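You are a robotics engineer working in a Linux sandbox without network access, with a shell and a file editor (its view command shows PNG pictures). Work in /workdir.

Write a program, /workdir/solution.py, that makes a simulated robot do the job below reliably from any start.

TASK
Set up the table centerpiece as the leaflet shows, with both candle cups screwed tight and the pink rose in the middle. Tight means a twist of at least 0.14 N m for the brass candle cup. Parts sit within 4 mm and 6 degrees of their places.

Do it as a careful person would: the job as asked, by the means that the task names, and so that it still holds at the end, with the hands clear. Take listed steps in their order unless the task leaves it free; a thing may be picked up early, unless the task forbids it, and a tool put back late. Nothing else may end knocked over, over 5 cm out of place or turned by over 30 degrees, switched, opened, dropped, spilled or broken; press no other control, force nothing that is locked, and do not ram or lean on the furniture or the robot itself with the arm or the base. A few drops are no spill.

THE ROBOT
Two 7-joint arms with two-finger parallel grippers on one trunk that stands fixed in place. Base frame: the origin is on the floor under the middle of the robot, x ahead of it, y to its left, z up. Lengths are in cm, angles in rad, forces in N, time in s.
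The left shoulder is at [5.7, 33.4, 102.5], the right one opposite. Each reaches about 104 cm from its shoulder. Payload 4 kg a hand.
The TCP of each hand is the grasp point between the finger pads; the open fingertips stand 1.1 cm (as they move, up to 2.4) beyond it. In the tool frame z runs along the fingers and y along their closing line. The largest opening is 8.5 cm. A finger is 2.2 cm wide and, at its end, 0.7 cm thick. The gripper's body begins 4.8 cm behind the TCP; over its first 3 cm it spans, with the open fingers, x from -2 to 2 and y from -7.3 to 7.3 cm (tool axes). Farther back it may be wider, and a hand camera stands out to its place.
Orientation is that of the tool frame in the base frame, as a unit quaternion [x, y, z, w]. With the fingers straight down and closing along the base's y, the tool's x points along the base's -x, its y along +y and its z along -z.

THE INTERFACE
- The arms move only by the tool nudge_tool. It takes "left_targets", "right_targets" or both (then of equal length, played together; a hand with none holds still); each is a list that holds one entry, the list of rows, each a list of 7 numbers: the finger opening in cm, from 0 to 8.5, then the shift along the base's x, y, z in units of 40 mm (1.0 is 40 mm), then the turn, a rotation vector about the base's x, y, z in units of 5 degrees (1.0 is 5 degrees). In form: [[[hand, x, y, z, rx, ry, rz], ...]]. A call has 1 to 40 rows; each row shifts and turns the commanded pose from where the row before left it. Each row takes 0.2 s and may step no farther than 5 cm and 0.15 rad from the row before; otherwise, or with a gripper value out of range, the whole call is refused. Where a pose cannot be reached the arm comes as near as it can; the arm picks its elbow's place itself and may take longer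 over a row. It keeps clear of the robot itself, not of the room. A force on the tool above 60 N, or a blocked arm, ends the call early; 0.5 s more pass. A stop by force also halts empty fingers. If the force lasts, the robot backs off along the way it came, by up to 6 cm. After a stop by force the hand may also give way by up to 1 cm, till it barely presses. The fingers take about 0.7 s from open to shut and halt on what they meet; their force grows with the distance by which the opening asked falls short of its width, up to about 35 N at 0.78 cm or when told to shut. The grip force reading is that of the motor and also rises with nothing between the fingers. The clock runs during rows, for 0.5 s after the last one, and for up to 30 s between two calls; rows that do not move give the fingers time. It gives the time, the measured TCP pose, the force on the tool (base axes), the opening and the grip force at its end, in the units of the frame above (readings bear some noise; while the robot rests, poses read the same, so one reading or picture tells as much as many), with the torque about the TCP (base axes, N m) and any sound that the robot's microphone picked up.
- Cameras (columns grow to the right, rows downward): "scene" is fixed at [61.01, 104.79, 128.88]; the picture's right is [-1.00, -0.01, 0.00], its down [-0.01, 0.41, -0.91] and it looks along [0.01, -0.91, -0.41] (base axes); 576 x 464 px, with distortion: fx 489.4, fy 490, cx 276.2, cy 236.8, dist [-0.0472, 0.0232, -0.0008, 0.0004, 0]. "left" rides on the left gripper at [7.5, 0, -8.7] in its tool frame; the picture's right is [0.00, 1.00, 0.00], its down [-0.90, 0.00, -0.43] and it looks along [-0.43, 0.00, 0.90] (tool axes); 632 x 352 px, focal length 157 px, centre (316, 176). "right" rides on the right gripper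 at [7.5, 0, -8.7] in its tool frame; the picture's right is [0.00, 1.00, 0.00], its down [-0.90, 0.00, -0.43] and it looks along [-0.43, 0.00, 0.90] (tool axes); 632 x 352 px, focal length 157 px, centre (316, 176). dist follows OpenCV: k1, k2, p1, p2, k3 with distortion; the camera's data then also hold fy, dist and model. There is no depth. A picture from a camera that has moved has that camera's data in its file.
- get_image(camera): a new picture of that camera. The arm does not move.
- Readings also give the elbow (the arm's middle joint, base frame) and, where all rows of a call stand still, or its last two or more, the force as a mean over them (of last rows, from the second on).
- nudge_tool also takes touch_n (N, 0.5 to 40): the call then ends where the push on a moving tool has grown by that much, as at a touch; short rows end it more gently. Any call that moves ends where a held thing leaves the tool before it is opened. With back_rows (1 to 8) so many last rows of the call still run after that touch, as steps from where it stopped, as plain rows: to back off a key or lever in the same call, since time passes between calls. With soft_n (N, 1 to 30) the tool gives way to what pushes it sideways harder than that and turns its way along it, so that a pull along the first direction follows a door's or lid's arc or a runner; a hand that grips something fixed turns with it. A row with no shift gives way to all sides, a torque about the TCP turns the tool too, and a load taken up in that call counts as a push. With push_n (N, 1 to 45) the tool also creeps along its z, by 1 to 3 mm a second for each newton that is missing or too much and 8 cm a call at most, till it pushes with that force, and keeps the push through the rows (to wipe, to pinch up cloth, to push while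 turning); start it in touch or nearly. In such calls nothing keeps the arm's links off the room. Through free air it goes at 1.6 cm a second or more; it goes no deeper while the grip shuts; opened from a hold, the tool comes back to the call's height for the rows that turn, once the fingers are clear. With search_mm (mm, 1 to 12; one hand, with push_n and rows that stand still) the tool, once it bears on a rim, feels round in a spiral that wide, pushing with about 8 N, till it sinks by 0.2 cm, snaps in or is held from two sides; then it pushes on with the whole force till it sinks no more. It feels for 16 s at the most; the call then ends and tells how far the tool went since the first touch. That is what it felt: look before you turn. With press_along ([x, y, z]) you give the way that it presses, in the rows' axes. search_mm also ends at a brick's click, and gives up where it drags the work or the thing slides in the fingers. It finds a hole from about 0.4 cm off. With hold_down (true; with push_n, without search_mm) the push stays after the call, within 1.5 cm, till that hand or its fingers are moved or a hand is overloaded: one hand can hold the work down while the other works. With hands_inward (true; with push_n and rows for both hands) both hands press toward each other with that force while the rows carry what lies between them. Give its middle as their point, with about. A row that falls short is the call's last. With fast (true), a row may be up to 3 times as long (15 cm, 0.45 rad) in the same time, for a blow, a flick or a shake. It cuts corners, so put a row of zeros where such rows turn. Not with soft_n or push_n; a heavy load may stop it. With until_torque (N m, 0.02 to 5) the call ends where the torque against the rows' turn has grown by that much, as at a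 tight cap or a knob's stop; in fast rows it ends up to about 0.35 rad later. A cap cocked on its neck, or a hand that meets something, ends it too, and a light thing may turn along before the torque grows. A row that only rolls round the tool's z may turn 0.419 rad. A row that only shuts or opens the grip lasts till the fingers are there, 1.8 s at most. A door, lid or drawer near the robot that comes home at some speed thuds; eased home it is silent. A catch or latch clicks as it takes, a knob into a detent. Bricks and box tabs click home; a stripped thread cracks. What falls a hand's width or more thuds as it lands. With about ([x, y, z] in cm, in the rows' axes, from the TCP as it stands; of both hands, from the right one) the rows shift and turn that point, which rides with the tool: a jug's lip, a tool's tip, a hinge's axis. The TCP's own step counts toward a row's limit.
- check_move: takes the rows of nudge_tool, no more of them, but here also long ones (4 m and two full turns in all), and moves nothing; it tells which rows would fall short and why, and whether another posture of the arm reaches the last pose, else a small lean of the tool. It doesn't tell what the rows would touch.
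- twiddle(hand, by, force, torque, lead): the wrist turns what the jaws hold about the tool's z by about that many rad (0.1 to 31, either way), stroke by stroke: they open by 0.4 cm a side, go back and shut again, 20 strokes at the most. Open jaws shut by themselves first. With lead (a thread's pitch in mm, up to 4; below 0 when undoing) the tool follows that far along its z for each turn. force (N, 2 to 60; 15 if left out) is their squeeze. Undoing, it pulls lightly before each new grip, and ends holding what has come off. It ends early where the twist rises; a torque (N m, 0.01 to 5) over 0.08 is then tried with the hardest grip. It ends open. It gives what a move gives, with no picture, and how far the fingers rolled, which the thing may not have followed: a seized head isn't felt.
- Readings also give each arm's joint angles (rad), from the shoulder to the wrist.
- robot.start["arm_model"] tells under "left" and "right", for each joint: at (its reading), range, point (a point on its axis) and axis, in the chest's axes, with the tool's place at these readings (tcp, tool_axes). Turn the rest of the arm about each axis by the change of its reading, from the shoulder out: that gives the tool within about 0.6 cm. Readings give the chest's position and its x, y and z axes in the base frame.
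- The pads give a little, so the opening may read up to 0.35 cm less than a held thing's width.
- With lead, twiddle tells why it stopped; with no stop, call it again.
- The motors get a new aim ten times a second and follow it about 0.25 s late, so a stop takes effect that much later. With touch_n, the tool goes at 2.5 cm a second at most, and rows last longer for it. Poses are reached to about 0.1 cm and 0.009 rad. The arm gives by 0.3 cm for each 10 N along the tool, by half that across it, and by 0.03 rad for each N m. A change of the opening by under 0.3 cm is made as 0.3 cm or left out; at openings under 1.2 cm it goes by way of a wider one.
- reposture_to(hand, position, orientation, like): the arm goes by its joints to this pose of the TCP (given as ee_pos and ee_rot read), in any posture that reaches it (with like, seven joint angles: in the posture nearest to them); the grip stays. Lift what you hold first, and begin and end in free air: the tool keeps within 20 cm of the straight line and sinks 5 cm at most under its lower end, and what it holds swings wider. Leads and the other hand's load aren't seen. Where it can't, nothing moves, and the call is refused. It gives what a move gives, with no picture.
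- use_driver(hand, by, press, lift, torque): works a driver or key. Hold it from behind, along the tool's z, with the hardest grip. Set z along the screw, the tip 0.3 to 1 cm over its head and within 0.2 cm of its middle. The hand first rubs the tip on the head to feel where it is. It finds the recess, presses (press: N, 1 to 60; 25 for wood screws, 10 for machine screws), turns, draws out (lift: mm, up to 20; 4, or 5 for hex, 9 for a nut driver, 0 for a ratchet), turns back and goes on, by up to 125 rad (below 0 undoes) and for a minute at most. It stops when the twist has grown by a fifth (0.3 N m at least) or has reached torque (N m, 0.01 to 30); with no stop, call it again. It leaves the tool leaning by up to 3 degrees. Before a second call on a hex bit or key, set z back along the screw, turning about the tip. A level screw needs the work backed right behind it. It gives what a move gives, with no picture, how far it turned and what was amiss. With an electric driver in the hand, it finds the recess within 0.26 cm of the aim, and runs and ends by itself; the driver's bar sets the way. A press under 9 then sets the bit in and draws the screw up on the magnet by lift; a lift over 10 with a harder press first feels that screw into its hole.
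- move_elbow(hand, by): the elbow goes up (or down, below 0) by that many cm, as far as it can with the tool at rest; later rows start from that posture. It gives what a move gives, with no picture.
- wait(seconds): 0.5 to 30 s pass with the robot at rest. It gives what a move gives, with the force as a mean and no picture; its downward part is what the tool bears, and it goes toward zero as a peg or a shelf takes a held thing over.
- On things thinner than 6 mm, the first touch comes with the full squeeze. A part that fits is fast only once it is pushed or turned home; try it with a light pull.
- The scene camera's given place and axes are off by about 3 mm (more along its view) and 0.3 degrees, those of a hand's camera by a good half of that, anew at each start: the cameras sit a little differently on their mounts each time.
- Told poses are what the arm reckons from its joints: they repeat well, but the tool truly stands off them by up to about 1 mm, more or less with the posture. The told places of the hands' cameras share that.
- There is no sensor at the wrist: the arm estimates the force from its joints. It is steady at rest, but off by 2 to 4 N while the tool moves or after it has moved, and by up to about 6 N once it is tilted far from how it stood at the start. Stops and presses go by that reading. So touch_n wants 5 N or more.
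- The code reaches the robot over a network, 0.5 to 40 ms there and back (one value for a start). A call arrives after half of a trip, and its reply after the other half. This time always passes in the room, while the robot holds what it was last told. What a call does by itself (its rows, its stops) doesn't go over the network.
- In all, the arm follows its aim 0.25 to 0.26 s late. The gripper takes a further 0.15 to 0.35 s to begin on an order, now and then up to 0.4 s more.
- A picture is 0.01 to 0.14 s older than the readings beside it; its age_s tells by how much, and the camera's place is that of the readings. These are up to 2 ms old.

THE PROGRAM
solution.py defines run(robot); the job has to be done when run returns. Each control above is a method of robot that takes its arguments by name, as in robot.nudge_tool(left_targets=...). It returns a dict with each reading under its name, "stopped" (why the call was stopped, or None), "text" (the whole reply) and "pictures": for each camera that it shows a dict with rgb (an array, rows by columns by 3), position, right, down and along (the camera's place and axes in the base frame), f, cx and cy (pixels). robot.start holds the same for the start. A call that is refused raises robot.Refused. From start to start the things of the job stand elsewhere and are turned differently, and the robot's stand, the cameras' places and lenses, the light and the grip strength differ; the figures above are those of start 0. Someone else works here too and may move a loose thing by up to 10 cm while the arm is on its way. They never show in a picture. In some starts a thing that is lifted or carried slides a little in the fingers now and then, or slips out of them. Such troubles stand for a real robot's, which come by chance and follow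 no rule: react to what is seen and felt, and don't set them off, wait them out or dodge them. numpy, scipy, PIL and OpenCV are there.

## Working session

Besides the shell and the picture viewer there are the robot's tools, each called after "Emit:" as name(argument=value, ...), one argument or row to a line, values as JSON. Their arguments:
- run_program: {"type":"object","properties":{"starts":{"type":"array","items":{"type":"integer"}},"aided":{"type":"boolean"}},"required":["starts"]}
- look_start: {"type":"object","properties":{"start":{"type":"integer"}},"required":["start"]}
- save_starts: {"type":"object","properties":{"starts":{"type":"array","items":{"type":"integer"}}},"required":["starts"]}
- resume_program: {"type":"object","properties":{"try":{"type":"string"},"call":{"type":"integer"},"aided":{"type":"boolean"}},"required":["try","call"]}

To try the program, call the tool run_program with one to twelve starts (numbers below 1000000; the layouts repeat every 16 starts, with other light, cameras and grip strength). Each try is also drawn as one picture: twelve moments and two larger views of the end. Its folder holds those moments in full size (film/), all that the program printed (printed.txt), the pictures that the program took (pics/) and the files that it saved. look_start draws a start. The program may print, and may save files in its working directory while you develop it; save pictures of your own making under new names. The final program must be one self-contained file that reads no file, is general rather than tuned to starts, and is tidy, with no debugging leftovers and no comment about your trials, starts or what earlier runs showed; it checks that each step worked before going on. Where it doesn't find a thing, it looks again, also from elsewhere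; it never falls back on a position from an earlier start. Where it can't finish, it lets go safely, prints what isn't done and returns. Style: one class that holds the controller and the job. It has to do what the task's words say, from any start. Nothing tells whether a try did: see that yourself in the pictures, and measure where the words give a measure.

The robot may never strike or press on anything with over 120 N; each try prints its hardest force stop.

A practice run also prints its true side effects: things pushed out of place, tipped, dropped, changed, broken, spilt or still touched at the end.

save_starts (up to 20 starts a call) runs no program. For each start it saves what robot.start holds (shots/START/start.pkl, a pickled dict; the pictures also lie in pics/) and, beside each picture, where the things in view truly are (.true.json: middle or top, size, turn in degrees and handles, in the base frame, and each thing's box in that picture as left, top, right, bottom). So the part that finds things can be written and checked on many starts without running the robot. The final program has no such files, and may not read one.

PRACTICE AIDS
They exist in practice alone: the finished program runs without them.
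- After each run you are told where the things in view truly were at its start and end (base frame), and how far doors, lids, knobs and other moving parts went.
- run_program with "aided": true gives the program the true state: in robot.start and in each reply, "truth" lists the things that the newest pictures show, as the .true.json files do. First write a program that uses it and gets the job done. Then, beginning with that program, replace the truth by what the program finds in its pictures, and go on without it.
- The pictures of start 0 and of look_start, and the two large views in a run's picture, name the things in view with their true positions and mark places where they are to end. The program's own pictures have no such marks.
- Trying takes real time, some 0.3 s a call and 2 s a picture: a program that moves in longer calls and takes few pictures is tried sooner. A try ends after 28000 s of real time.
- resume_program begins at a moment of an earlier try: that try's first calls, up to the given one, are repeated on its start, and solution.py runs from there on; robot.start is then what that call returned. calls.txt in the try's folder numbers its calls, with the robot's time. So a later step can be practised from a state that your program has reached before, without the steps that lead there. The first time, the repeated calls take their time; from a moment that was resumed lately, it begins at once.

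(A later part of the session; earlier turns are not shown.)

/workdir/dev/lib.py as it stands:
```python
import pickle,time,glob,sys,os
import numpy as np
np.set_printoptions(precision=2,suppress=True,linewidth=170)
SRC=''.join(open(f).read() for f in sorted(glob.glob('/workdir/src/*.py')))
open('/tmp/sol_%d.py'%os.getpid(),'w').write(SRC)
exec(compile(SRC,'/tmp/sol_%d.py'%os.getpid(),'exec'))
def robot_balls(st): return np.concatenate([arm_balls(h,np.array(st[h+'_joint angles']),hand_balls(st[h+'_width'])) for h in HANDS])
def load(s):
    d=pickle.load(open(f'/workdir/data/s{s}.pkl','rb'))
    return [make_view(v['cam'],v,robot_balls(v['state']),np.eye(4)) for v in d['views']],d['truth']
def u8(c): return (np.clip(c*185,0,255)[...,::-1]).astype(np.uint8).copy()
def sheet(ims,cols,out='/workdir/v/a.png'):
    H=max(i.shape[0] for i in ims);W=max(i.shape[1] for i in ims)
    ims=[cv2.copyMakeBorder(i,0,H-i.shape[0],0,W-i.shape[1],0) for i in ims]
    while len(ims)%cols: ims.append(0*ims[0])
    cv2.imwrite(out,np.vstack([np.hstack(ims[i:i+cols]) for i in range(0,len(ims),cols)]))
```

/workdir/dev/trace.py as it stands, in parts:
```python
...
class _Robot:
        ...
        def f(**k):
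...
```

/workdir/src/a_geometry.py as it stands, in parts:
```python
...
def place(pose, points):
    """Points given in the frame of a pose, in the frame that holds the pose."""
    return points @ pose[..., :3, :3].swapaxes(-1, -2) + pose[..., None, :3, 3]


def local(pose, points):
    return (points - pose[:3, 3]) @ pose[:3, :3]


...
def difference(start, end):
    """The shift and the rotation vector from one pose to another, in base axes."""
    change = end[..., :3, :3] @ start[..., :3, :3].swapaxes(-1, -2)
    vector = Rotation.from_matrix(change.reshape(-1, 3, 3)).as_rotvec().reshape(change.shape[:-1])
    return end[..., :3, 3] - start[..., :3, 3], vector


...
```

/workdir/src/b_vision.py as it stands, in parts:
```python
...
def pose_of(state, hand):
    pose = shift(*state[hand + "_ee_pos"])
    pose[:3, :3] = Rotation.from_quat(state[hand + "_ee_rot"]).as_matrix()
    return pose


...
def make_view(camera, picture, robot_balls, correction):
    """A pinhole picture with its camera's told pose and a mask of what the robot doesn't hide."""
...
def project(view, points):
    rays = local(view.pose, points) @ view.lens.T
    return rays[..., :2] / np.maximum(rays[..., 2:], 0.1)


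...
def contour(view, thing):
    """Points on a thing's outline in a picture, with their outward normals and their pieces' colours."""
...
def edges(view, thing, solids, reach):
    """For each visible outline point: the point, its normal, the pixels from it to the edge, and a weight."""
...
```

```bash
cd /workdir/runs/017_start0; grep -v ' pic ' log.txt | head -230 | cut -c1-210
```

```text
   0.0 #0  > survey 
   0.9 #1   . l 1  [ 47.25  27.04 107.04] w8.51 F [ 0.8 -1.2 -0.7] T [ 0.01  0.22 -0.07]  
   7.4 #2   . l reposture_to  [ 42.    50.03 106.99] w8.51 F [-0.6  0.2  0.5] T [-0.11 -0.09 -0.05]  
   8.1 #3   . l 1  [ 41.99  50.02 107.01] w8.51 F [-0.5  0.3  0.5] T [-0.13 -0.08 -0.05]  
  14.5 #4   . r 29  [ 46.05 -20.04 104.94] w8.51 F [-0.4 -2.1  2.7] T [0.59 0.03 0.47]  
  17.4 #7   . r 7  [ 60.04 -21.96 105.01] w8.51 F [-1.8 -0.4  1.9] T [ 0.11 -0.05  0.17]  
  20.8 #10   . r 9  [ 58.04  -3.91 105.01] w8.51 F [-0.3 -0.9  0.3] T [0.37 0.05 0.3 ]  
  24.4 #13   . r 10  [ 43.97  -2.   104.96] w8.51 F [-0.7 -0.6  1.5] T [0.33 0.03 0.18]  
  28.4 #16   . r 11  [ 41.95 -23.98 104.99] w8.51 F [-0.6 -0.1  2.9] T [0.18 0.2  0.09]  
  31.0 #19   . r 5  [ 42.03 -30.1  107.03] w8.51 F [-0.7 -3.4  1.3] T [0.57 0.17 0.3 ]  
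  32.9 #20   . l 7  [ 49.99  37.91 104.97] w8.51 F [ 0.9 -2.7  2.1] T [0.38 0.25 0.14]  
  36.5 #23   . l 10  [ 42.97  19.98 105.04] w8.51 F [ 0.3 -0.1  0.5] T [ 0.02  0.08 -0.04]  
  39.7 #26   . l 8  [ 58.08  26.08 104.92] w8.51 F [0.  1.1 1.2] T [-0.17  0.06 -0.07]  
  43.2 #29   . l 9  [ 67.95   7.94 105.03] w8.51 F [2.6 0.5 0.5] T [-0.18  0.35 -0.07]  
  46.6 #32   . l 9  [ 80.07  22.04 104.93] w8.51 F [2.2 0.3 0.3] T [-0.06  0.2  -0.19]  
  49.9 #35   . l 8  [ 88.    38.04 104.97] w8.51 F [0.5 0.4 2.5] T [-0.01  0.16 -0.23]  
  53.0 #38   . l 7  [ 77.96  48.   105.04] w8.51 F [ 2.1 -0.5  1.3] T [ 0.09  0.27 -0.14]  
  56.0 #41   . l 7  [ 63.93  48.02 104.96] w8.51 F [1.7 0.1 1.2] T [ 0.07  0.27 -0.11]  
  59.8 #44   . l 11  [ 41.94  50.1  106.97] w8.51 F [ 1.7 -0.2  0.5] T [ 0.12  0.15 -0.03]  
  59.8 #45  < survey True
        base@[69.89 19.56 76.23] t0.0 ERR[0.09 0.06 0.03] -0.1 sup0.91 sc0.74
        rack@[90.24 39.35 75.8 ] t0.0 ERR[39.04 40.85 -0.  ] 2.2 sup0.86 sc0.69
        rack@[51.36 -1.44 75.79] t0.0 ERR[ 0.16  0.06 -0.01] 0.4 sup0.83 sc0.61
        leaflet@[95.    0.5  87.25] t0.0 sup-1.00 sc0.53
        cup@[57.7  21.7  75.88] t0.0 ERR[0.1  0.1  0.08] 0.0 sup0.77 sc0.76
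        cup@[66.61 34.   75.87] t0.0 ERR[0.11 0.1  0.07] 0.0 sup0.79 sc0.74
        tube@[88.49 17.88 78.4 ] t0.1 ERR[0.09 0.08 0.  ] 0.1 sup0.65 sc0.79
        tube@[91.5  48.4  78.39] t0.1 ERR[-0.1  -0.   -0.01] 0.1 sup0.66 sc0.72
        tube@[78.23 41.91 78.4 ] t0.0 ERR[ 0.03  0.01 -0.  ] 0.0 sup0.60 sc0.65
        candle@[58.58 -9.06 82.72] t0.0 ERR[0.18 0.04 0.02] 0.0 sup0.88 sc0.82
        candle@[97.71 31.95 82.71] t0.0 ERR[0.11 0.15 0.01] 0.0 sup0.97 sc0.80
        rose@[66.69 -6.17 75.15] t84.4 ERR[ 0.19 -0.07 -0.05] 0.4 sup0.79 P sc0.82
        rose@[39.09 12.1  75.17] t84.3 ERR[ 0.09 -0.   -0.03] 0.3 sup0.70 sc0.74
        rose@[48.85  1.1  83.46] t1.1 ERR[ 0.15 -0.    0.06] 0.1 sup0.72 sc0.69 cpu7.7
  59.8 #45  > choose cup
  59.8 #45  < choose left cup@[66.61 34.   75.87] t0.0 ERR[0.11 0.1  0.07] 0.0 sup0.79 -> 15.5 h3.0 t28 c1.3 arc75 cpu2.4
  59.8 #45  > pick 
  70.3 #46   . l 2  [ 41.97  50.09 106.97] w4.84 F [ 1.6 -0.2  0.5] T [ 0.11  0.13 -0.04]  
  74.0 #47   . l 16  [63.17 33.88 90.56] w4.84 F [-0.6 -1.2  0.1] T [ 0.1  -0.08 -0.09]  
  74.0 #49   > sight 
  74.0 #49   < sight cup@[66.59 33.94 75.86] t0.0 ERR[0.09 0.04 0.06] 0.0 sup0.70 cpu0.0
  75.7 #50   . l 5  [63.06 34.01 83.48] w4.84 F [-0.1  1.7  1.6] T [-0.22 -0.03 -0.23]  
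  75.7 #52   > sight 
  75.7 #52   < sight cup@[66.58 33.98 75.86] t0.0 ERR[0.08 0.08 0.06] 0.0 sup0.75 cpu0.0
  76.5 #53   . l 1  [63.58 33.98 82.69] w4.84 F [-0.2  2.4  2. ] T [-0.22  0.04 -0.27]  
  77.2 #54   . l 1  [63.59 34.   82.67] w4.84 F [0.6 2.3 1. ] T [-0.26  0.03 -0.28]  
  77.9 #55   . l 1  [63.47 34.   82.66] w4.84 F [1.4 1.5 1.3] T [-0.15  0.16 -0.22]  
  80.6 #56   . l 11 {'touch_n': 9} [65.9  34.   78.23] w4.84 F [ 1.2 -0.2  2.4] T [ 0.    0.29 -0.08]  
  82.1 #57   . l 2  [65.86 33.96 78.21] w2.93 F [ 2.  -0.8  2.7] T [ 0.07  0.46 -0.06]  
  83.8 #58   . l 6  [65.85 33.94 82.21] w2.93 F [ 2.2  0.1 -2.4] T [ 0.04  0.2  -0.23]  
  85.2 #59   . l 4  [65.96 34.03 87.35] w2.93 F [ 0.   0.3 -1.6] T [-0.03 -0.07 -0.14]  
  85.2 #59  > route_for_held 
  85.2 #59  < route_for_held 15.5 c0.5 arc120 cpu0.2
  85.2 #59  > mount 
  88.1 #60   . l 11  [80.6  29.67 89.06] w2.93 F [-0.1  0.  -0.7] T [-0.12 -0.03 -0.13]  
  88.1 #60   > watch 
  91.5 #61    . r 10  [ 52.   -20.06 116.03] w8.51 F [-1.   0.4  1.8] T [0.13 0.06 0.12]  
  91.5 #61   ! watch RuntimeError('the right arm has no clear way') 
  91.5 #61  ! mount RuntimeError('the right arm has no clear way') 
  91.5 #61  > survey 
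  96.8 #62   . l 23  [ 41.98  50.07 113.06] w2.93 F [ 1.2 -0.5 -1.7] T [ 0.01  0.12 -0.11]  
  99.9 #63   . r 9  [ 43.04 -17.26 105.01] w8.51 F [ 0.1 -1.1  3.5] T [0.29 0.19 0.27]  
 103.2 #66   . r 9  [ 57.09 -19.24  99.01] w8.51 F [ 0.3 -1.9  1.6] T [0.53 0.22 0.44]  
 106.7 #69   . r 9  [55.03 -1.33 99.  ] w8.51 F [-2.1 -0.2  1.7] T [ 0.14 -0.2  -0.09]  
 110.3 #72   . r 10  [41.07  0.73 98.97] w8.51 F [ 1.1 -0.1  0.8] T [0.28 0.29 0.13]  
 114.4 #75   . r 12  [ 39.01 -21.27 101.98] w8.51 F [-2.  -0.5  1.5] T [0.17 0.   0.09]  
 117.4 #78   . r 7  [ 42.04 -30.13 107.04] w8.51 F [-0.9 -1.3  2.4] T [0.25 0.1  0.2 ]  
 119.5 #79   . l 8  [ 47.03  40.72 105.01] w2.93 F [2.4 1.6 0.4] T [-0.08  0.3  -0.33]  
 123.3 #82   . l 11  [ 40.03  22.73 102.  ] w2.93 F [-0.3  0.   0.3] T [ 0.02 -0.12  0.03]  
 126.4 #85   . l 8  [55.14 28.79 99.05] w2.93 F [ 1.8 -1.1 -0.7] T [ 0.11  0.25 -0.12]  
 129.9 #88   . l 9  [64.99 10.66 99.07] w2.93 F [ 1.6  0.2 -1.8] T [-0.04  0.11 -0.11]  
 133.3 #91   . l 9  [77.06 24.64 99.02] w2.93 F [0.8 0.2 0. ] T [-0.03  0.05 -0.18]  
 136.4 #94   . l 8  [85.01 40.79 98.97] w2.93 F [-0.1  0.3  0.2] T [-0.1   0.02 -0.17]  
 139.4 #97   . l 7  [75.06 50.74 99.05] w2.93 F [ 0.2 -1.5  3.1] T [ 0.38  0.28 -0.1 ]  
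 142.4 #100   . l 7  [61.02 50.72 99.02] w2.93 F [ 1.4  1.2 -0.7] T [-0.22  0.12 -0.38]  
 146.9 #103   . l 15  [ 41.92  49.97 113.04] w2.93 F [ 0.9 -0.1  0.7] T [ 0.07  0.16 -0.09]  
 146.9 #104  < survey True
        base@[69.88 19.58 76.22] t0.0 ERR[0.08 0.08 0.02] -0.1 sup0.90 sc0.66
        rack@[90.2  39.36 75.8 ] t0.0 ERR[39.   40.86 -0.  ] 2.1 sup0.90 sc0.65
        rack@[51.34 -1.44 75.79] t0.0 ERR[ 0.14  0.06 -0.01] 0.4 sup0.86 sc0.56
        leaflet@[95.    0.5  87.25] t0.0 sup-1.00 sc0.54
        cup@[57.71 21.69 75.88] t0.0 ERR[0.11 0.09 0.08] 0.0 sup0.82 sc0.77
        tube@[88.49 17.9  78.42] t0.0 ERR[0.09 0.1  0.02] 0.0 sup0.71 sc0.79
        tube@[91.65 48.59 78.39] t0.0 ERR[ 0.05  0.19 -0.01] 0.0 sup0.65 sc0.71
        tube@[78.27 42.   78.42] t0.1 ERR[0.07 0.1  0.02] 0.1 sup0.62 sc0.65
        candle@[58.56 -9.06 82.72] t0.0 ERR[0.16 0.04 0.02] 0.0 sup0.96 sc0.81
        candle@[97.64 31.95 82.71] t0.0 ERR[0.04 0.15 0.01] 0.0 sup0.97 sc0.76
        rose@[66.91 -6.77 75.1 ] t84.0 ERR[ 0.41 -0.67 -0.1 ] 0.0 sup0.68 P sc0.85
        rose@[39.09 12.11 75.16] t84.2 ERR[ 0.09  0.01 -0.04] 0.2 sup0.85 sc0.84
        rose@[48.84  1.1  83.46] t0.9 ERR[0.14 0.   0.06] -0.1 sup0.71 sc0.64 cpu7.1
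 146.9 #104  > route_for_held 
 146.9 #104  < route_for_held -15.5 c0.4 arc120 cpu0.6
 146.9 #104  > mount 
 159.3 #105   . l 24  [58.    9.01 89.15] w2.93 F [0.1 1.2 0.5] T [-0.1   0.18 -0.28]  
 159.3 #105   > watch 
 163.3 #106    . r 17  [ 51.14 -14.21  96.41] w8.51 F [-0.7 -2.4  3.7] T [ 0.05 -0.09  0.28]  
 163.3 #106   < watch True cpu0.1
 163.3 #106   > gauge 
 163.3 #109   < gauge cup@[58.74  8.84 86.97] t2.9 ERR[0.14 0.04 0.17] 2.9 sup0.61 h2.8 t31 | base@[69.88 19.57 76.22] t0.0 ERR[0.08 0.07 0.02] -0.2 sup0.85 cpu0.2
 165.8 #110   . l 5 {'touch_n': 8} [57.87  9.04 84.95] w2.93 F [ 3.  -0.7  0.3] T [ 0.13  0.38 -0.13]  
 166.5 #111   . l 1  [57.79  9.01 83.53] w2.93 F [ 0.8 -0.6 -0.9] T [0.07 0.1  0.02]  
 167.2 #112   . l 1  [57.89  9.04 83.48] w2.93 F [ 1.2 -0.6  0.1] T [ 0.13  0.19 -0.12]  
 167.9 #113   . l 1  [57.9   9.04 83.47] w2.93 F [ 1.3 -0.5  0.5] T [ 0.13  0.26 -0.2 ]  
 167.9 #113   > gauge 
 167.9 #116   < gauge cup@[58.74  8.87 81.41] t0.1 ERR[0.04 0.07 0.31] -2.9 sup0.58 h2.7 t31 | base@[69.83 19.6  76.21] t0.0 ERR[0.03 0.1  0.01] -0.2 sup0.82 cpu0.3
 168.9 #117   . l 1  [57.81  9.03 82.94] w2.93 F [ 2.1 -0.3  0.4] T [ 0.09  0.25 -0.19]  
 169.6 #118   . l 1  [57.85  9.03 82.74] w2.93 F [ 1.6 -0.8  0.4] T [ 0.06  0.19 -0.09]  
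 170.3 #119   . l 1  [57.81  9.05 82.93] w2.93 F [ 0.3 -1.  -0.2] T [ 0.07  0.   -0.06]  
 172.0 #120   . l 7 {'touch_n': 5.5} [57.79  9.05 82.2 ] w2.93 F [-0.1  0.2  2.1] T [ 0.01  0.03 -0.09] stopped in row 6 (left hand): the force on the tool changed by as much as was asked; the commanded pose no
 173.1 #121   . l 3  [57.81  9.08 83.2 ] w2.93 F [ 1.9 -0.5 -0.1] T [ 0.09  0.26 -0.23]  
 173.8 #122   . l 1  [57.81  9.03 83.32] w2.93 F [ 2.4 -2.1 -1.1] T [ 0.23  0.28 -0.17]  
 174.5 #123   . l 1  [57.82  9.11 83.42] w2.93 F [ 2.8 -2.4 -0.4] T [ 0.35  0.35 -0.11]  
 175.2 #124   . l 1  [57.72  9.01 83.38] w2.93 F [ 2.1 -1.  -0.3] T [ 0.21  0.29 -0.16]  
 175.2 #124   > gauge 
 175.2 #127   < gauge cup@[58.56  8.83 81.31] t3.1 ERR[0.06 0.03 0.31] 3.1 sup0.58 h2.7 t34 | base@[69.77 19.64 76.21] t0.0 ERR[0.07 0.04 0.01] 0.5 sup0.80 cpu0.3
 176.2 #128   . l 1  [57.61  9.2  82.81] w2.93 F [1.4 0.1 0.5] T [ 0.08  0.22 -0.24]  
 178.0 #129   . l 7 {'touch_n': 5.5} [57.58  9.2  82.15] w2.88 F [ 0.  -0.1  2.3] T [ 0.11  0.03 -0.07] stopped in row 6 (left hand): the force on the tool changed by as much as was asked; the commanded pose no
 179.1 #130   . l 3  [57.59  9.25 83.16] w2.88 F [ 0.9 -0.6  0.3] T [ 0.12  0.14 -0.24]  
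 179.9 #131   . l 1  [57.52  9.16 83.37] w2.88 F [ 0.9  0.9 -0.5] T [-0.1   0.18 -0.32]  
 180.7 #132   . l 1  [57.64  9.16 83.32] w2.88 F [ 1.3  1.7 -0.2] T [-0.26  0.24 -0.33]  
 181.4 #133   . l 1  [57.52  9.18 83.27] w2.88 F [2.  1.7 0. ] T [-0.19  0.3  -0.34]  
 181.4 #133   > gauge 
 181.4 #136   < gauge cup@[58.45  8.96 81.28] t2.3 ERR[0.15 0.06 0.28] 2.3 sup0.63 h2.7 t36 | base@[69.72 19.68 76.2 ] t0.0 ERR[0.12 0.08 0.  ] 0.2 sup0.83 cpu0.2
 182.3 #137   . l 1  [57.54  9.4  82.81] w2.88 F [ 1.7  0.6 -0.2] T [-0.04  0.18 -0.24]  
 183.1 #138   . l 1  [57.56  9.44 82.76] w2.88 F [ 1.9  1.  -0.1] T [-0.07  0.18 -0.28]  
 183.8 #139   . l 1  [57.57  9.46 82.73] w2.88 F [1.1 0.3 0.2] T [ 0.02  0.1  -0.22]  
 184.9 #140   . l 7 {'touch_n': 5.5} [57.59  9.47 82.66] w2.88 F [0.6 0.7 1.5] T [ 0.    0.13 -0.25] stopped in row 3 (left hand): the force on the tool changed by as much as was asked; the commanded pose now l
 186.1 #141   . l 3  [57.55  9.41 83.62] w2.88 F [ 0.4  0.6 -0.5] T [ 0.02  0.09 -0.26]  
 186.8 #142   . l 1  [57.44  9.34 83.24] w2.88 F [0.7 1.8 1.6] T [-0.06  0.23 -0.28]  
 187.7 #143   . l 1  [57.34  9.25 83.25] w2.88 F [2.1 2.3 0.7] T [-0.15  0.36 -0.39]  
 188.4 #144   . l 1  [57.49  9.27 83.27] w2.88 F [0.6 1.8 0.3] T [-0.16  0.04 -0.27]  
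 188.4 #144   > gauge 
 188.4 #147   < gauge cup@[58.47  9.06 81.32] t0.1 ERR[0.07 0.06 0.32] -1.9 sup0.64 h2.7 t37 | base@[69.68 19.7  76.2 ] t0.0 ERR[0.08 0.1  0.  ] 0.2 sup0.82 cpu0.2
 189.4 #148   . l 1  [57.25  9.26 82.79] w2.88 F [1.7 2.  1.3] T [-0.14  0.41 -0.35]  
 190.1 #149   . l 1  [57.26  9.17 82.75] w2.88 F [1.6 1.7 0.8] T [-0.15  0.35 -0.35]  
 190.8 #150   . l 1  [57.26  9.16 82.72] w2.88 F [ 0.6  1.4 -1.4] T [-0.18  0.02 -0.28]  
 192.5 #151   . l 7 {'touch_n': 5.5} [57.33  9.27 82.1 ] w2.88 F [0.5 0.7 2.6] T [0.02 0.22 0.02] stopped in row 6 (left hand): the force on the tool changed by as much as was asked; the commanded pose now lies
 193.6 #152   . l 3  [57.2   9.46 82.47] w2.88 F [  4.4   2.9 -11.2] T [-0.24  0.47 -0.19]  
 194.3 #153   . l 1  [57.3   9.26 83.12] w2.88 F [  3.5   2.5 -13. ] T [-0.41  0.52 -0.15]  
 195.1 #154   . l 1  [57.46  9.19 83.48] w2.88 F [  1.5   3.  -13.1] T [-0.65  0.34 -0.27]  
 195.8 #155   . l 1  [57.46  9.16 83.43] w2.88 F [  0.9   1.6 -10.3] T [-0.49  0.4  -0.32]  
 195.8 #155   > gauge 
 195.8 #158   < gauge cup@[58.46  8.91 81.43] t2.9 ERR[0.06 0.11 0.33] 0.9 sup0.61 h2.7 t40 | base@[69.88 19.82 76.22] t0.0 ERR[ 0.38  0.42 -0.68] 0.3 sup0.54 cpu0.3
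 196.8 #159   . l 1  [57.29  9.38 82.88] w2.88 F [ -2.1  -0.5 -10.3] T [-0.51  0.44 -0.52]  
 197.5 #160   . l 1  [57.5   9.62 82.79] w2.88 F [ -3.5  -2.1 -10.8] T [-0.36  0.24 -0.29]  
 198.2 #161   . l 1  [57.46  9.64 82.69] w2.88 F [ -2.   -1.1 -10.8] T [-0.51  0.22 -0.26]  
 200.0 #162   . l 7 {'touch_n': 5.5} [57.44  9.55 82.14] w2.88 F [-2.3  1.2 -3.8] T [ 0.18  0.21 -0.21] stopped in row 7 (left hand): the force on the tool changed by as much as was asked; the commanded pose no
 201.1 #163   . l 3  [57.49  9.66 82.77] w2.88 F [  4.9   2.2 -11.7] T [-0.38  0.55 -0.39]  
 201.8 #164   . l 1  [57.58  9.41 83.25] w2.88 F [  4.9   2.7 -12.2] T [-0.5   0.66 -0.32]  
 202.5 #165   . l 1  [57.51  9.46 83.29] w2.88 F [  4.3   2.6 -11.3] T [-0.49  0.58 -0.29]  
 202.5 #165   > gauge 
 202.5 #168   < gauge cup@[58.57  9.2  81.32] t2.8 ERR[0.07 0.   0.42] 0.8 sup0.56 h2.7 t43 | base@[70.06 20.02 76.24] t0.0 ERR[ 0.36  0.32 -0.66] 0.2 sup0.54 cpu0.3
 203.6 #169   . l 1  [57.47  9.31 82.84] w2.88 F [-2.2 -0.5 -9.4] T [-0.43  0.62 -0.29]  
 204.3 #170   . l 1  [57.57  9.27 82.83] w2.88 F [-3.7 -0.6 -7.5] T [-0.55  0.66 -0.44]  
 205.0 #171   . l 1  [57.64  9.51 82.81] w2.88 F [-4.2 -1.5 -8.2] T [-0.36  0.26 -0.38]  
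 207.1 #172   . l 7 {'touch_n': 5.5} [57.67  9.39 82.14] w2.84 F [-3.7  3.4 -3.9] T [-0.08  0.2  -0.42] stopped in row 7 (left hand): the force on the tool changed by as much as was asked; the commanded pose no
 208.2 #173   . l 3  [57.7   9.49 82.73] w2.84 F [  1.5   4.  -11.5] T [-0.53  0.35 -0.36]  
 208.9 #174   . l 1  [57.66  9.74 83.47] w2.88 F [  2.6   4.6 -13.7] T [-0.67  0.35 -0.4 ]  
 209.6 #175   . l 1  [57.58  9.65 83.42] w2.88 F [  3.1   4.5 -12.5] T [-0.62  0.29 -0.3 ]  
 210.3 #176   . l 1  [57.54  9.64 83.27] w2.88 F [  1.5   3.5 -10.8] T [-0.58  0.4  -0.34]  
 210.3 #176   > gauge 
 210.3 #179   < gauge cup@[58.67  9.37 81.33] t2.8 ERR[0.07 0.07 0.43] 0.8 sup0.61 h2.8 t45 | base@[70.2  20.18 76.25] t0.0 ERR[ 0.4   0.28 -0.65] 0.2 sup0.55 cpu0.2
 211.3 #180   . l 1  [57.31  9.65 82.72] w2.88 F [-0.6 -1.  -9. ] T [-0.31  0.65 -0.24]  
 212.0 #181   . l 1  [57.39  9.75 82.76] w2.88 F [-4.7 -2.5 -8.1] T [-0.35  0.49 -0.29]  
 212.7 #182   . l 1  [57.59 10.14 82.77] w2.88 F [-3.  -1.1 -8. ] T [-0.32  0.35 -0.3 ]  
 214.6 #183   . l 7 {'touch_n': 5.5} [57.61  9.91 82.17] w2.84 F [ 1.   2.7 -9.4] T [-0.2   0.2  -0.37] stopped in row 7 (left hand): the force on the tool changed by as much as was asked; the commanded pose no
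 215.7 #184   . l 3  [57.67 10.07 83.03] w2.88 F [  2.6   2.3 -11.7] T [-0.32  0.35 -0.19]  
 216.4 #185   . l 1  [57.71  9.89 83.25] w2.88 F [  1.6   2.5 -11.7] T [-0.43  0.35 -0.21]  
 217.1 #186   . l 1  [57.6   9.81 83.28] w2.88 F [  2.1   2.2 -12.2] T [-0.55  0.47 -0.16]  
 218.2 #187   . l 1  [57.68  9.66 83.24] w2.88 F [ -1.3   0.4 -12.1] T [-0.56  0.36 -0.09]  
 218.2 #187   > gauge 
 218.2 #190   < gauge cup@[58.85  9.4  80.97] t5.8 ERR[ 0.05 -0.    0.07] 3.8 sup0.54 h3.1 t51 | base@[70.34 20.29 76.27] t0.0 ERR[ 0.34  0.39 -0.63] 0.2 sup0.58 cpu0.2
 219.3 #191   . l 2  [57.58  9.79 83.07] w2.93 F [ -3.5  -2.7 -10. ] T [-0.35  0.49 -0.27]  
 220.1 #192   . l 1  [57.89  9.97 83.06] w2.88 F [-1.8 -1.2 -9.3] T [-0.38  0.36 -0.43]  
 220.8 #193   . l 1  [57.89  9.99 83.05] w2.88 F [-2.4 -1.  -8.9] T [-0.34  0.16 -0.33]  
 222.8 #194   . l 7 {'touch_n': 5.5} [57.8   9.85 82.16] w2.84 F [  2.    1.8 -10.7] T [-0.37  0.38 -0.23] stopped in row 7 (left hand): the force on the tool changed by as much as was asked; the commanded pose
 222.8 #194   > screw 
 227.7 #195    . l 20 {'until_torque': 0.3} [60.07 10.67 82.12] w2.84 F [-1.2 -4.1 -7.1] T [-0.02 -0.07 -0.15]  
 229.6 #196    . l 2  [60.07 10.7  82.13] w4.20 F [3.4 1.5 2.7] T [-0.08  0.06  0.09]  
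 234.3 #197    . l 21  [57.9   9.87 82.14] w4.20 F [0.8 1.  0.8] T [-0.01  0.05 -0.4 ]  
 235.9 #198    . l 2  [57.96 10.09 82.14] w2.88 F [0.8 2.8 1.3] T [ 0.08 -0.01 -0.25]  
 240.9 #199    . l 21 {'until_torque': 0.3} [59.98 10.51 82.09] w2.88 F [0.9 2.7 3. ] T [-0.34 -0.02  0.33] stopped in row 21 (left hand): the torque grew by the amount asked; the commanded pose is now the meas
 242.2 #200    . l 2  [59.98 10.52 82.1 ] w4.20 F [0.7 2.6 2.9] T [-0.36 -0.04  0.34]  
 246.8 #201    . l 20  [57.73  9.85 82.09] w4.20 F [ 2.3  0.  -0.1] T [ 0.03  0.12 -0.29]  
 247.5 #202    . l 1  [57.81  9.94 81.97] w4.20 F [ 2.3 -0.3  1.6] T [ 0.15  0.23 -0.22]  
 247.5 #202    > twist 
 247.5 #202    < twist -0.225 cpu0.0
 249.0 #203    . l 2  [57.94 10.18 82.02] w2.88 F [3.3 2.2 1.7] T [ 0.08  0.22 -0.21]  
 249.8 #204    . l 1  [57.97 10.32 82.01] w2.88 F [4.2 5.5 1.8] T [ 0.1   0.46 -0.24]  
 249.8 #204    > twist 
 249.8 #204    < twist -0.340 cpu0.0
 250.5 #205    . l 1  [57.99 10.42 82.02] w2.88 F [4.1 6.8 0.5] T [-0.21  0.36 -0.02]  
 250.5 #205    > twist 
 250.5 #205    < twist -0.138 cpu0.0
 255.1 #206    . l 18 {'until_torque': 0.3} [59.88 10.32 81.95] w2.88 F [1.3 1.8 1.6] T [-0.34  0.01  0.27] stopped in row 18 (left hand): the torque grew by the amount asked; the commanded pose is now the meas
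 256.8 #207    . l 2  [59.88 10.32 81.95] w4.20 F [0.9 2.1 1.6] T [-0.37 -0.03  0.27]  
 261.5 #208    . l 21  [57.74  9.9  82.  ] w4.20 F [0.2 0.3 2.1] T [ 0.01  0.19 -0.24]  
 262.2 #209    . l 1  [57.91  9.9  82.  ] w4.20 F [0.3 1.7 2.1] T [ 0.08  0.27 -0.44]  
 262.2 #209    > twist 
 262.2 #209    < twist -0.463 cpu0.0
 263.5 #210    . l 2  [57.84  9.8  82.  ] w2.93 F [ 0.7 -1.3  0.2] T [-0.01  0.31 -0.41]  
 264.2 #211    . l 1  [57.89  9.95 82.02] w2.93 F [ 0.9 -4.6  1.3] T [-0.03  0.46 -0.42]  
 264.2 #211    > twist 
 264.2 #211    < twist -0.363 cpu0.0
 264.9 #212    . l 1  [57.86 10.18 82.  ] w2.93 F [-0.1 -5.5  1.8] T [-0.11  0.39 -0.23]  
 264.9 #212    > twist 
 264.9 #212    < twist -0.155 cpu0.0
 264.9 #212   > let_go 
 266.7 #213    . l 2  [57.86 10.18 82.  ] w4.84 F [ 0.7 -0.2  1.6] T [ 0.2   0.19 -0.17]  
 268.2 #214    . l 5  [54.1  13.2  85.82] w4.84 F [ 1.9  0.6 -0.2] T [ 0.11  0.07 -0.4 ]  
 269.1 #215    . l 2  [53.98 12.67 90.81] w4.84 F [1.8 1.  0.2] T [-0.13  0.04 -0.46]  
 269.1 #218   > sits 
 269.1 #218   < sits True cup@[59.05  9.68 79.47] t0.0 ERR[ 0.25  0.18 -0.23] 0.0 sup0.86 cpu0.1
 269.1 #218  > choose cup
 269.1 #218  < choose left cup@[57.71 21.69 75.88] t0.0 ERR[0.11 0.09 0.08] 0.0 sup0.82 -> 15.5 h2.8 t15 c1.7 arc60 cpu0.7
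 269.1 #218  > pick 
 274.7 #219   . r 17  [ 41.96 -30.05 106.97] w8.51 F [-0.9 -1.4  2.9] T [0.44 0.09 0.22]  
 276.3 #220   . l 4  [ 53.98  12.73 101.98] w4.84 F [ 1.9 -0.8  0.8] T [ 0.14  0.18 -0.26]  
 280.8 #221   . l reposture_to  [ 55.82  22.08 102.01] w4.84 F [-0.2  1.2  1.8] T [-0.13  0.04 -0.13]  
 282.1 #222   . l 4  [55.82 22.09 90.97] w4.84 F [0.5 0.1 1.9] T [-0.06  0.18 -0.16]  
 282.1 #224   > sight 
 282.1 #224   < sight cup@[57.68 21.75 75.88] t0.0 ERR[0.08 0.15 0.08] 0.0 sup0.76 cpu0.0
 283.7 #225   . l 5  [55.77 22.17 84.02] w4.84 F [0.1 0.  1.4] T [-0.04  0.04 -0.09]  
 283.7 #227   > sight 
 283.7 #227   < sight cup@[57.67 21.75 75.89] t0.0 ERR[0.07 0.15 0.09] 0.0 sup0.75 cpu0.1
 284.5 #228   . l 1  [56.08 22.05 83.08] w4.84 F [0.7 0.8 1.3] T [-0.14  0.13 -0.07]  
 285.2 #229   . l 1  [55.99 22.11 83.02] w4.84 F [ 2.5 -1.4  1.4] T [ 0.07  0.38 -0.04]  
 285.9 #230   . l 1  [55.98 22.04 83.03] w4.84 F [ 1.4 -0.4  2.5] T [ 0.01  0.33 -0.03]  
 288.5 #231   . l 10 {'touch_n': 9} [57.35 21.86 78.23] w4.84 F [0.8 0.2 2.2] T [-0.05  0.16 -0.06]  
 290.0 #232   . l 2  [57.32 21.86 78.26] w2.97 F [0.8 0.5 2.9] T [ 0.09  0.15 -0.15]  
```

View /workdir/runs/017_start0/film.png

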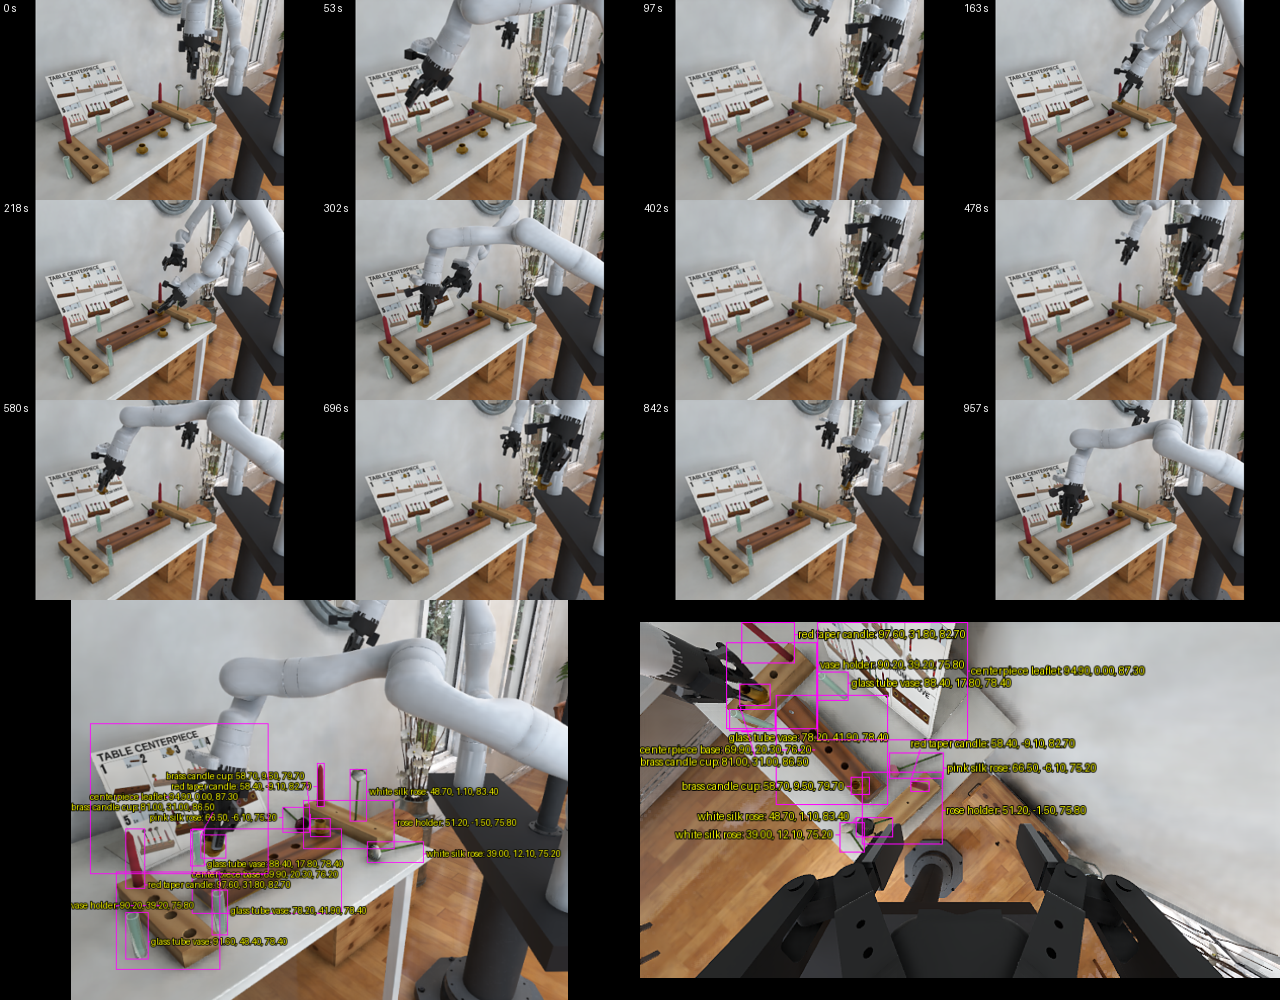

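```bash
cd /workdir/dev; cat >> lib.py <<'EOF'
def run_dir(n): return glob.glob('/workdir/runs/%s*'%n)[0]
def run_pics(n): return {p['n']:p for p in pickle.load(open(run_dir(n)+'/views.pkl','rb'))}
def run_snap(n,k=None):
    fs=sorted(glob.glob(run_dir(n)+'/snap*.pkl'))
    if k is not None: fs=[f for f in fs if int(f[-8:-4])<=k]
    return pickle.load(open(fs[-1],'rb'))
def pview(p,corr=None): return make_view(p['cam'],p,robot_balls(p['state']),np.eye(4) if corr is None else corr[p['cam']])
def overlay(v,things,centre,half=12,size=400,solids=(),reach=3):
    c=project(v,np.array([centre]))[0];d=local(v.pose,np.array([centre]))[0,2];r=half*v.lens[0,0]/d;k=size/(2*r)
    M=np.array([[k,0,size/2-k*c[0]],[0,k,size/2-k*c[1]]]);im=cv2.warpAffine(u8(v.colour),M,(size,size),flags=cv2.INTER_CUBIC)
    P=lambda q:tuple(np.round((M@np.r_[q,1])*8).astype(int))
    for t in things:
        for col,pts,n in contour(v,t):
            for q in project(v,pts): cv2.circle(im,P(q),4,(255,128,0),-1,cv2.LINE_AA,3)
        e=edges(v,t,list(solids),reach)
        for row,q in zip(e,project(v,e[:,:3])):
            cv2.circle(im,P(q),8,(0,255,0),-1,cv2.LINE_AA,3)
            if row[6]>.2: cv2.circle(im,P(q+row[3:5]*row[5]),8,(0,0,255),-1,cv2.LINE_AA,3)
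    return im
EOF
cat > t8.py <<'EOF'
from lib import *
P=run_pics('017');S=run_snap('017',104)
ns=[n for n in P if 160<P[n]['state']['time']<165];print(ns)
ims=[];raw=[]
for n in ns:
    v=pview(P[n],S['corr']);cup=Record(kind='cup',pose=pose_of(P[n]['state'],'left')@S['held'].hold)
    ims.append(overlay(v,[cup],cup.pose[:3,3]+[0,0,2],5,520));raw.append(overlay(v,[],cup.pose[:3,3]+[0,0,2],5,520))
sheet(ims+raw,3)
EOF
python t8.py
```

```text
[33, 34, 35]
```

View /workdir/v/a.png

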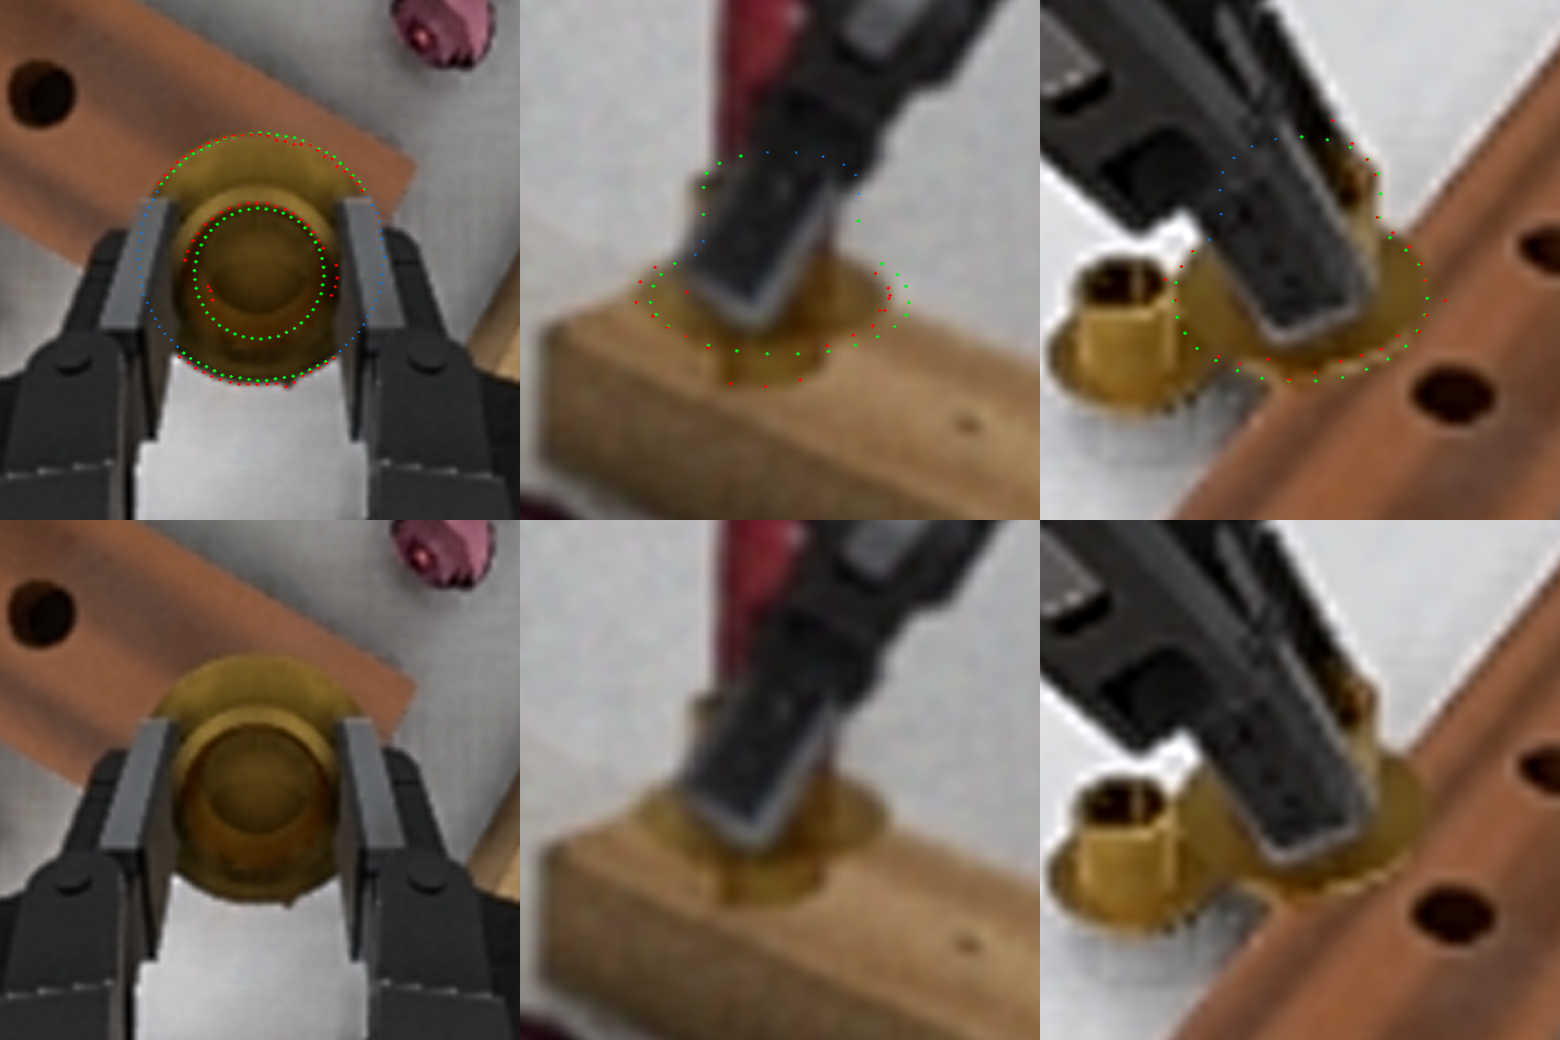

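```bash
cd /workdir/dev; cat > t8.py <<'EOF'
from lib import *
P=run_pics('017');S=run_snap('017',104)
print({k:(v[:3,3],np.degrees(difference(np.eye(4),v)[1])) for k,v in S['corr'].items()})
p=P[34];v=pview(p,S['corr']);cup=Record(kind='cup',pose=pose_of(p['state'],'left')@S['held'].hold)
print(place(cup.pose,np.array([[0,0,1.85]])),cup.pose[:3,2],[ (u['centre'],u['tilt']) for u in p['truth'] if 'cup' in u['name']],p.get('age_s'))
th=S['F'][:3]+S['loose']
sheet([overlay(v,th+[cup],np.array([55,5,80]),20,800),overlay(v,th+[cup],np.array([85,35,80]),16,800)],2)
EOF
python t8.py
```

```text
{'left': (array([ 0.17, -0.03, -0.11]), array([-0.01, -0.08,  0.02])), 'right': (array([ 0.06, -0.02,  0.33]), array([-0.06, -0.06, -0.08])), 'scene': (array([ 0.03,  0.01, -0.45]), array([0.07, 0.18, 0.17]))}
[[58.71  8.81 86.82]] [ 0. -0.  1.] [([58.6, 8.8, 86.8], 0), ([57.6, 21.6, 75.8], 0)] 0.141
```

View /workdir/v/a.png

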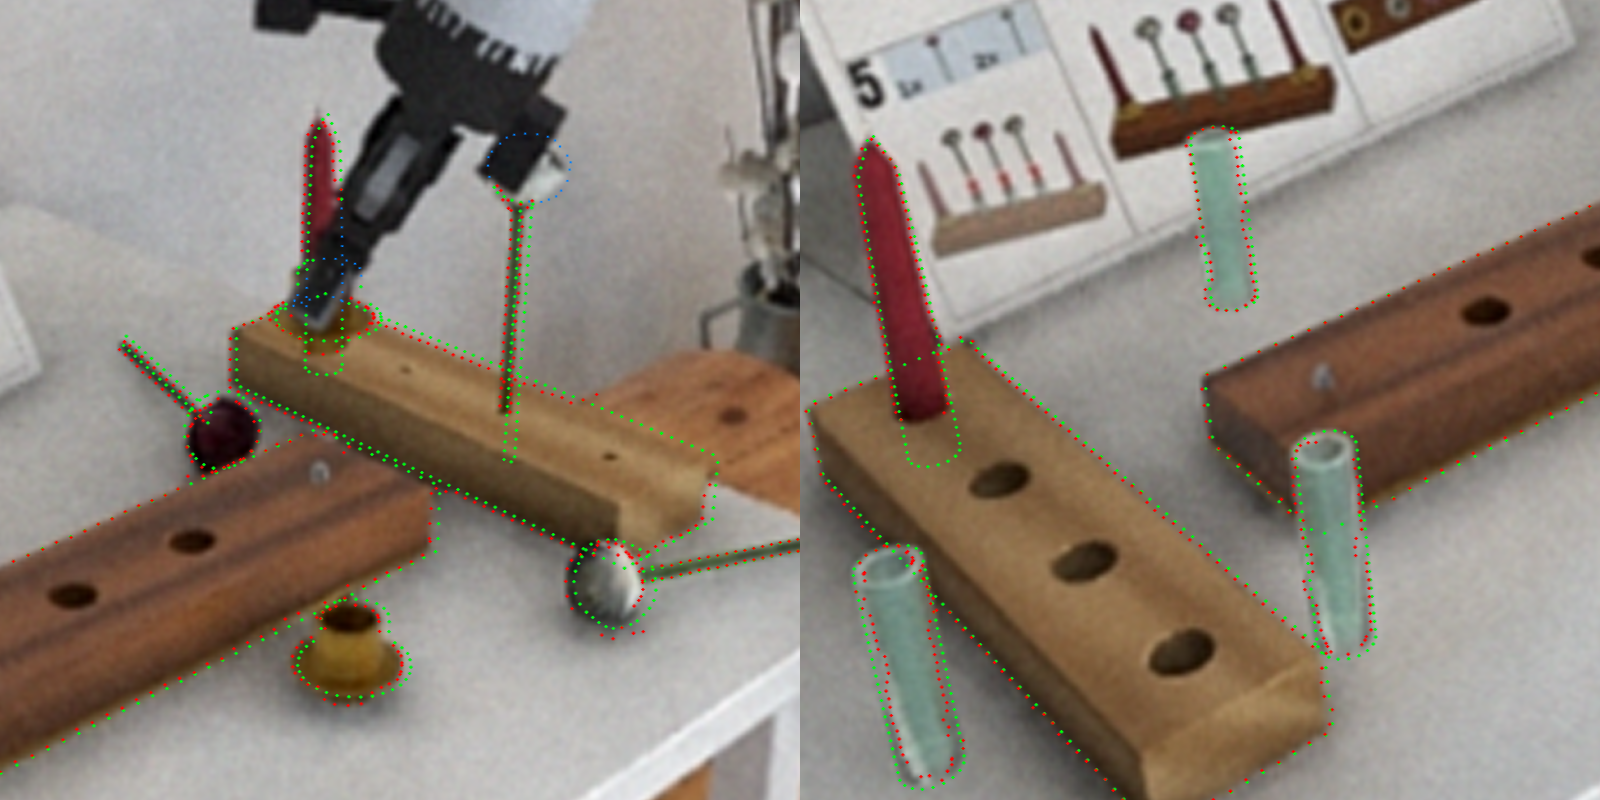

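```bash
cd /workdir/runs/017_start0; grep -n -B7 'fell short' log.txt | grep -v ' pic ' | cut -c1-250 | head -40; grep -c . calls.txt; sed -n 240,246p calls.txt | cut -c1-600
```

```text
331- 313.3 #256   < gauge cup@[81.41 30.85 81.26] t2.1 ERR[0.11 0.15 0.36] 2.1 sup0.59 h2.6 t19 | base@[70.14 20.2  76.27] t0.0 ERR[ 0.04 -0.    0.07] 0.7 sup0.93 cpu0.2
332- 314.3 #257   . l 1  [80.88 30.54 82.98] w2.97 F [ 0.8 -1.2  1.2] T [0.03 0.14 0.03]  
333- 315.0 #258   . l 1  [80.81 30.59 82.93] w2.97 F [-0.1 -1.   0. ] T [ 0.08 -0.02  0.01]  
334- 316.8 #259   . l 7 {'touch_n': 5.5} [80.88 30.57 82.25] w2.97 F [ 0.7 -1.   3.3] T [ 0.07  0.15 -0.04] stopped in row 7 (left hand): the force on the tool changed by as much as was asked; the commanded pose now lies on the row's line, as far alo
335- 317.9 #260   . l 3  [80.61 30.8  82.24] w2.97 F [ 1.7  0.8 -2.6] T [-0.05  0.2  -0.11]  
336: 317.9 #260  ! mount RuntimeError('the left arm fell short') 
337- 317.9 #260  > survey 
338- 323.6 #261   . l 25  [ 42.22  49.73 114.08] w2.97 F [ 1.3 -0.4 -1.4] T [ 0.    0.17 -0.15]  
339: 323.6 #261  ! survey RuntimeError('the left arm fell short') 
670
240 304.2 s nudge_tool
241 305.2 s nudge_tool
242 305.9 s nudge_tool
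243 306.7 s nudge_tool
244 306.7 s get_image
245 306.7 s get_image
246 306.7 s get_image
```

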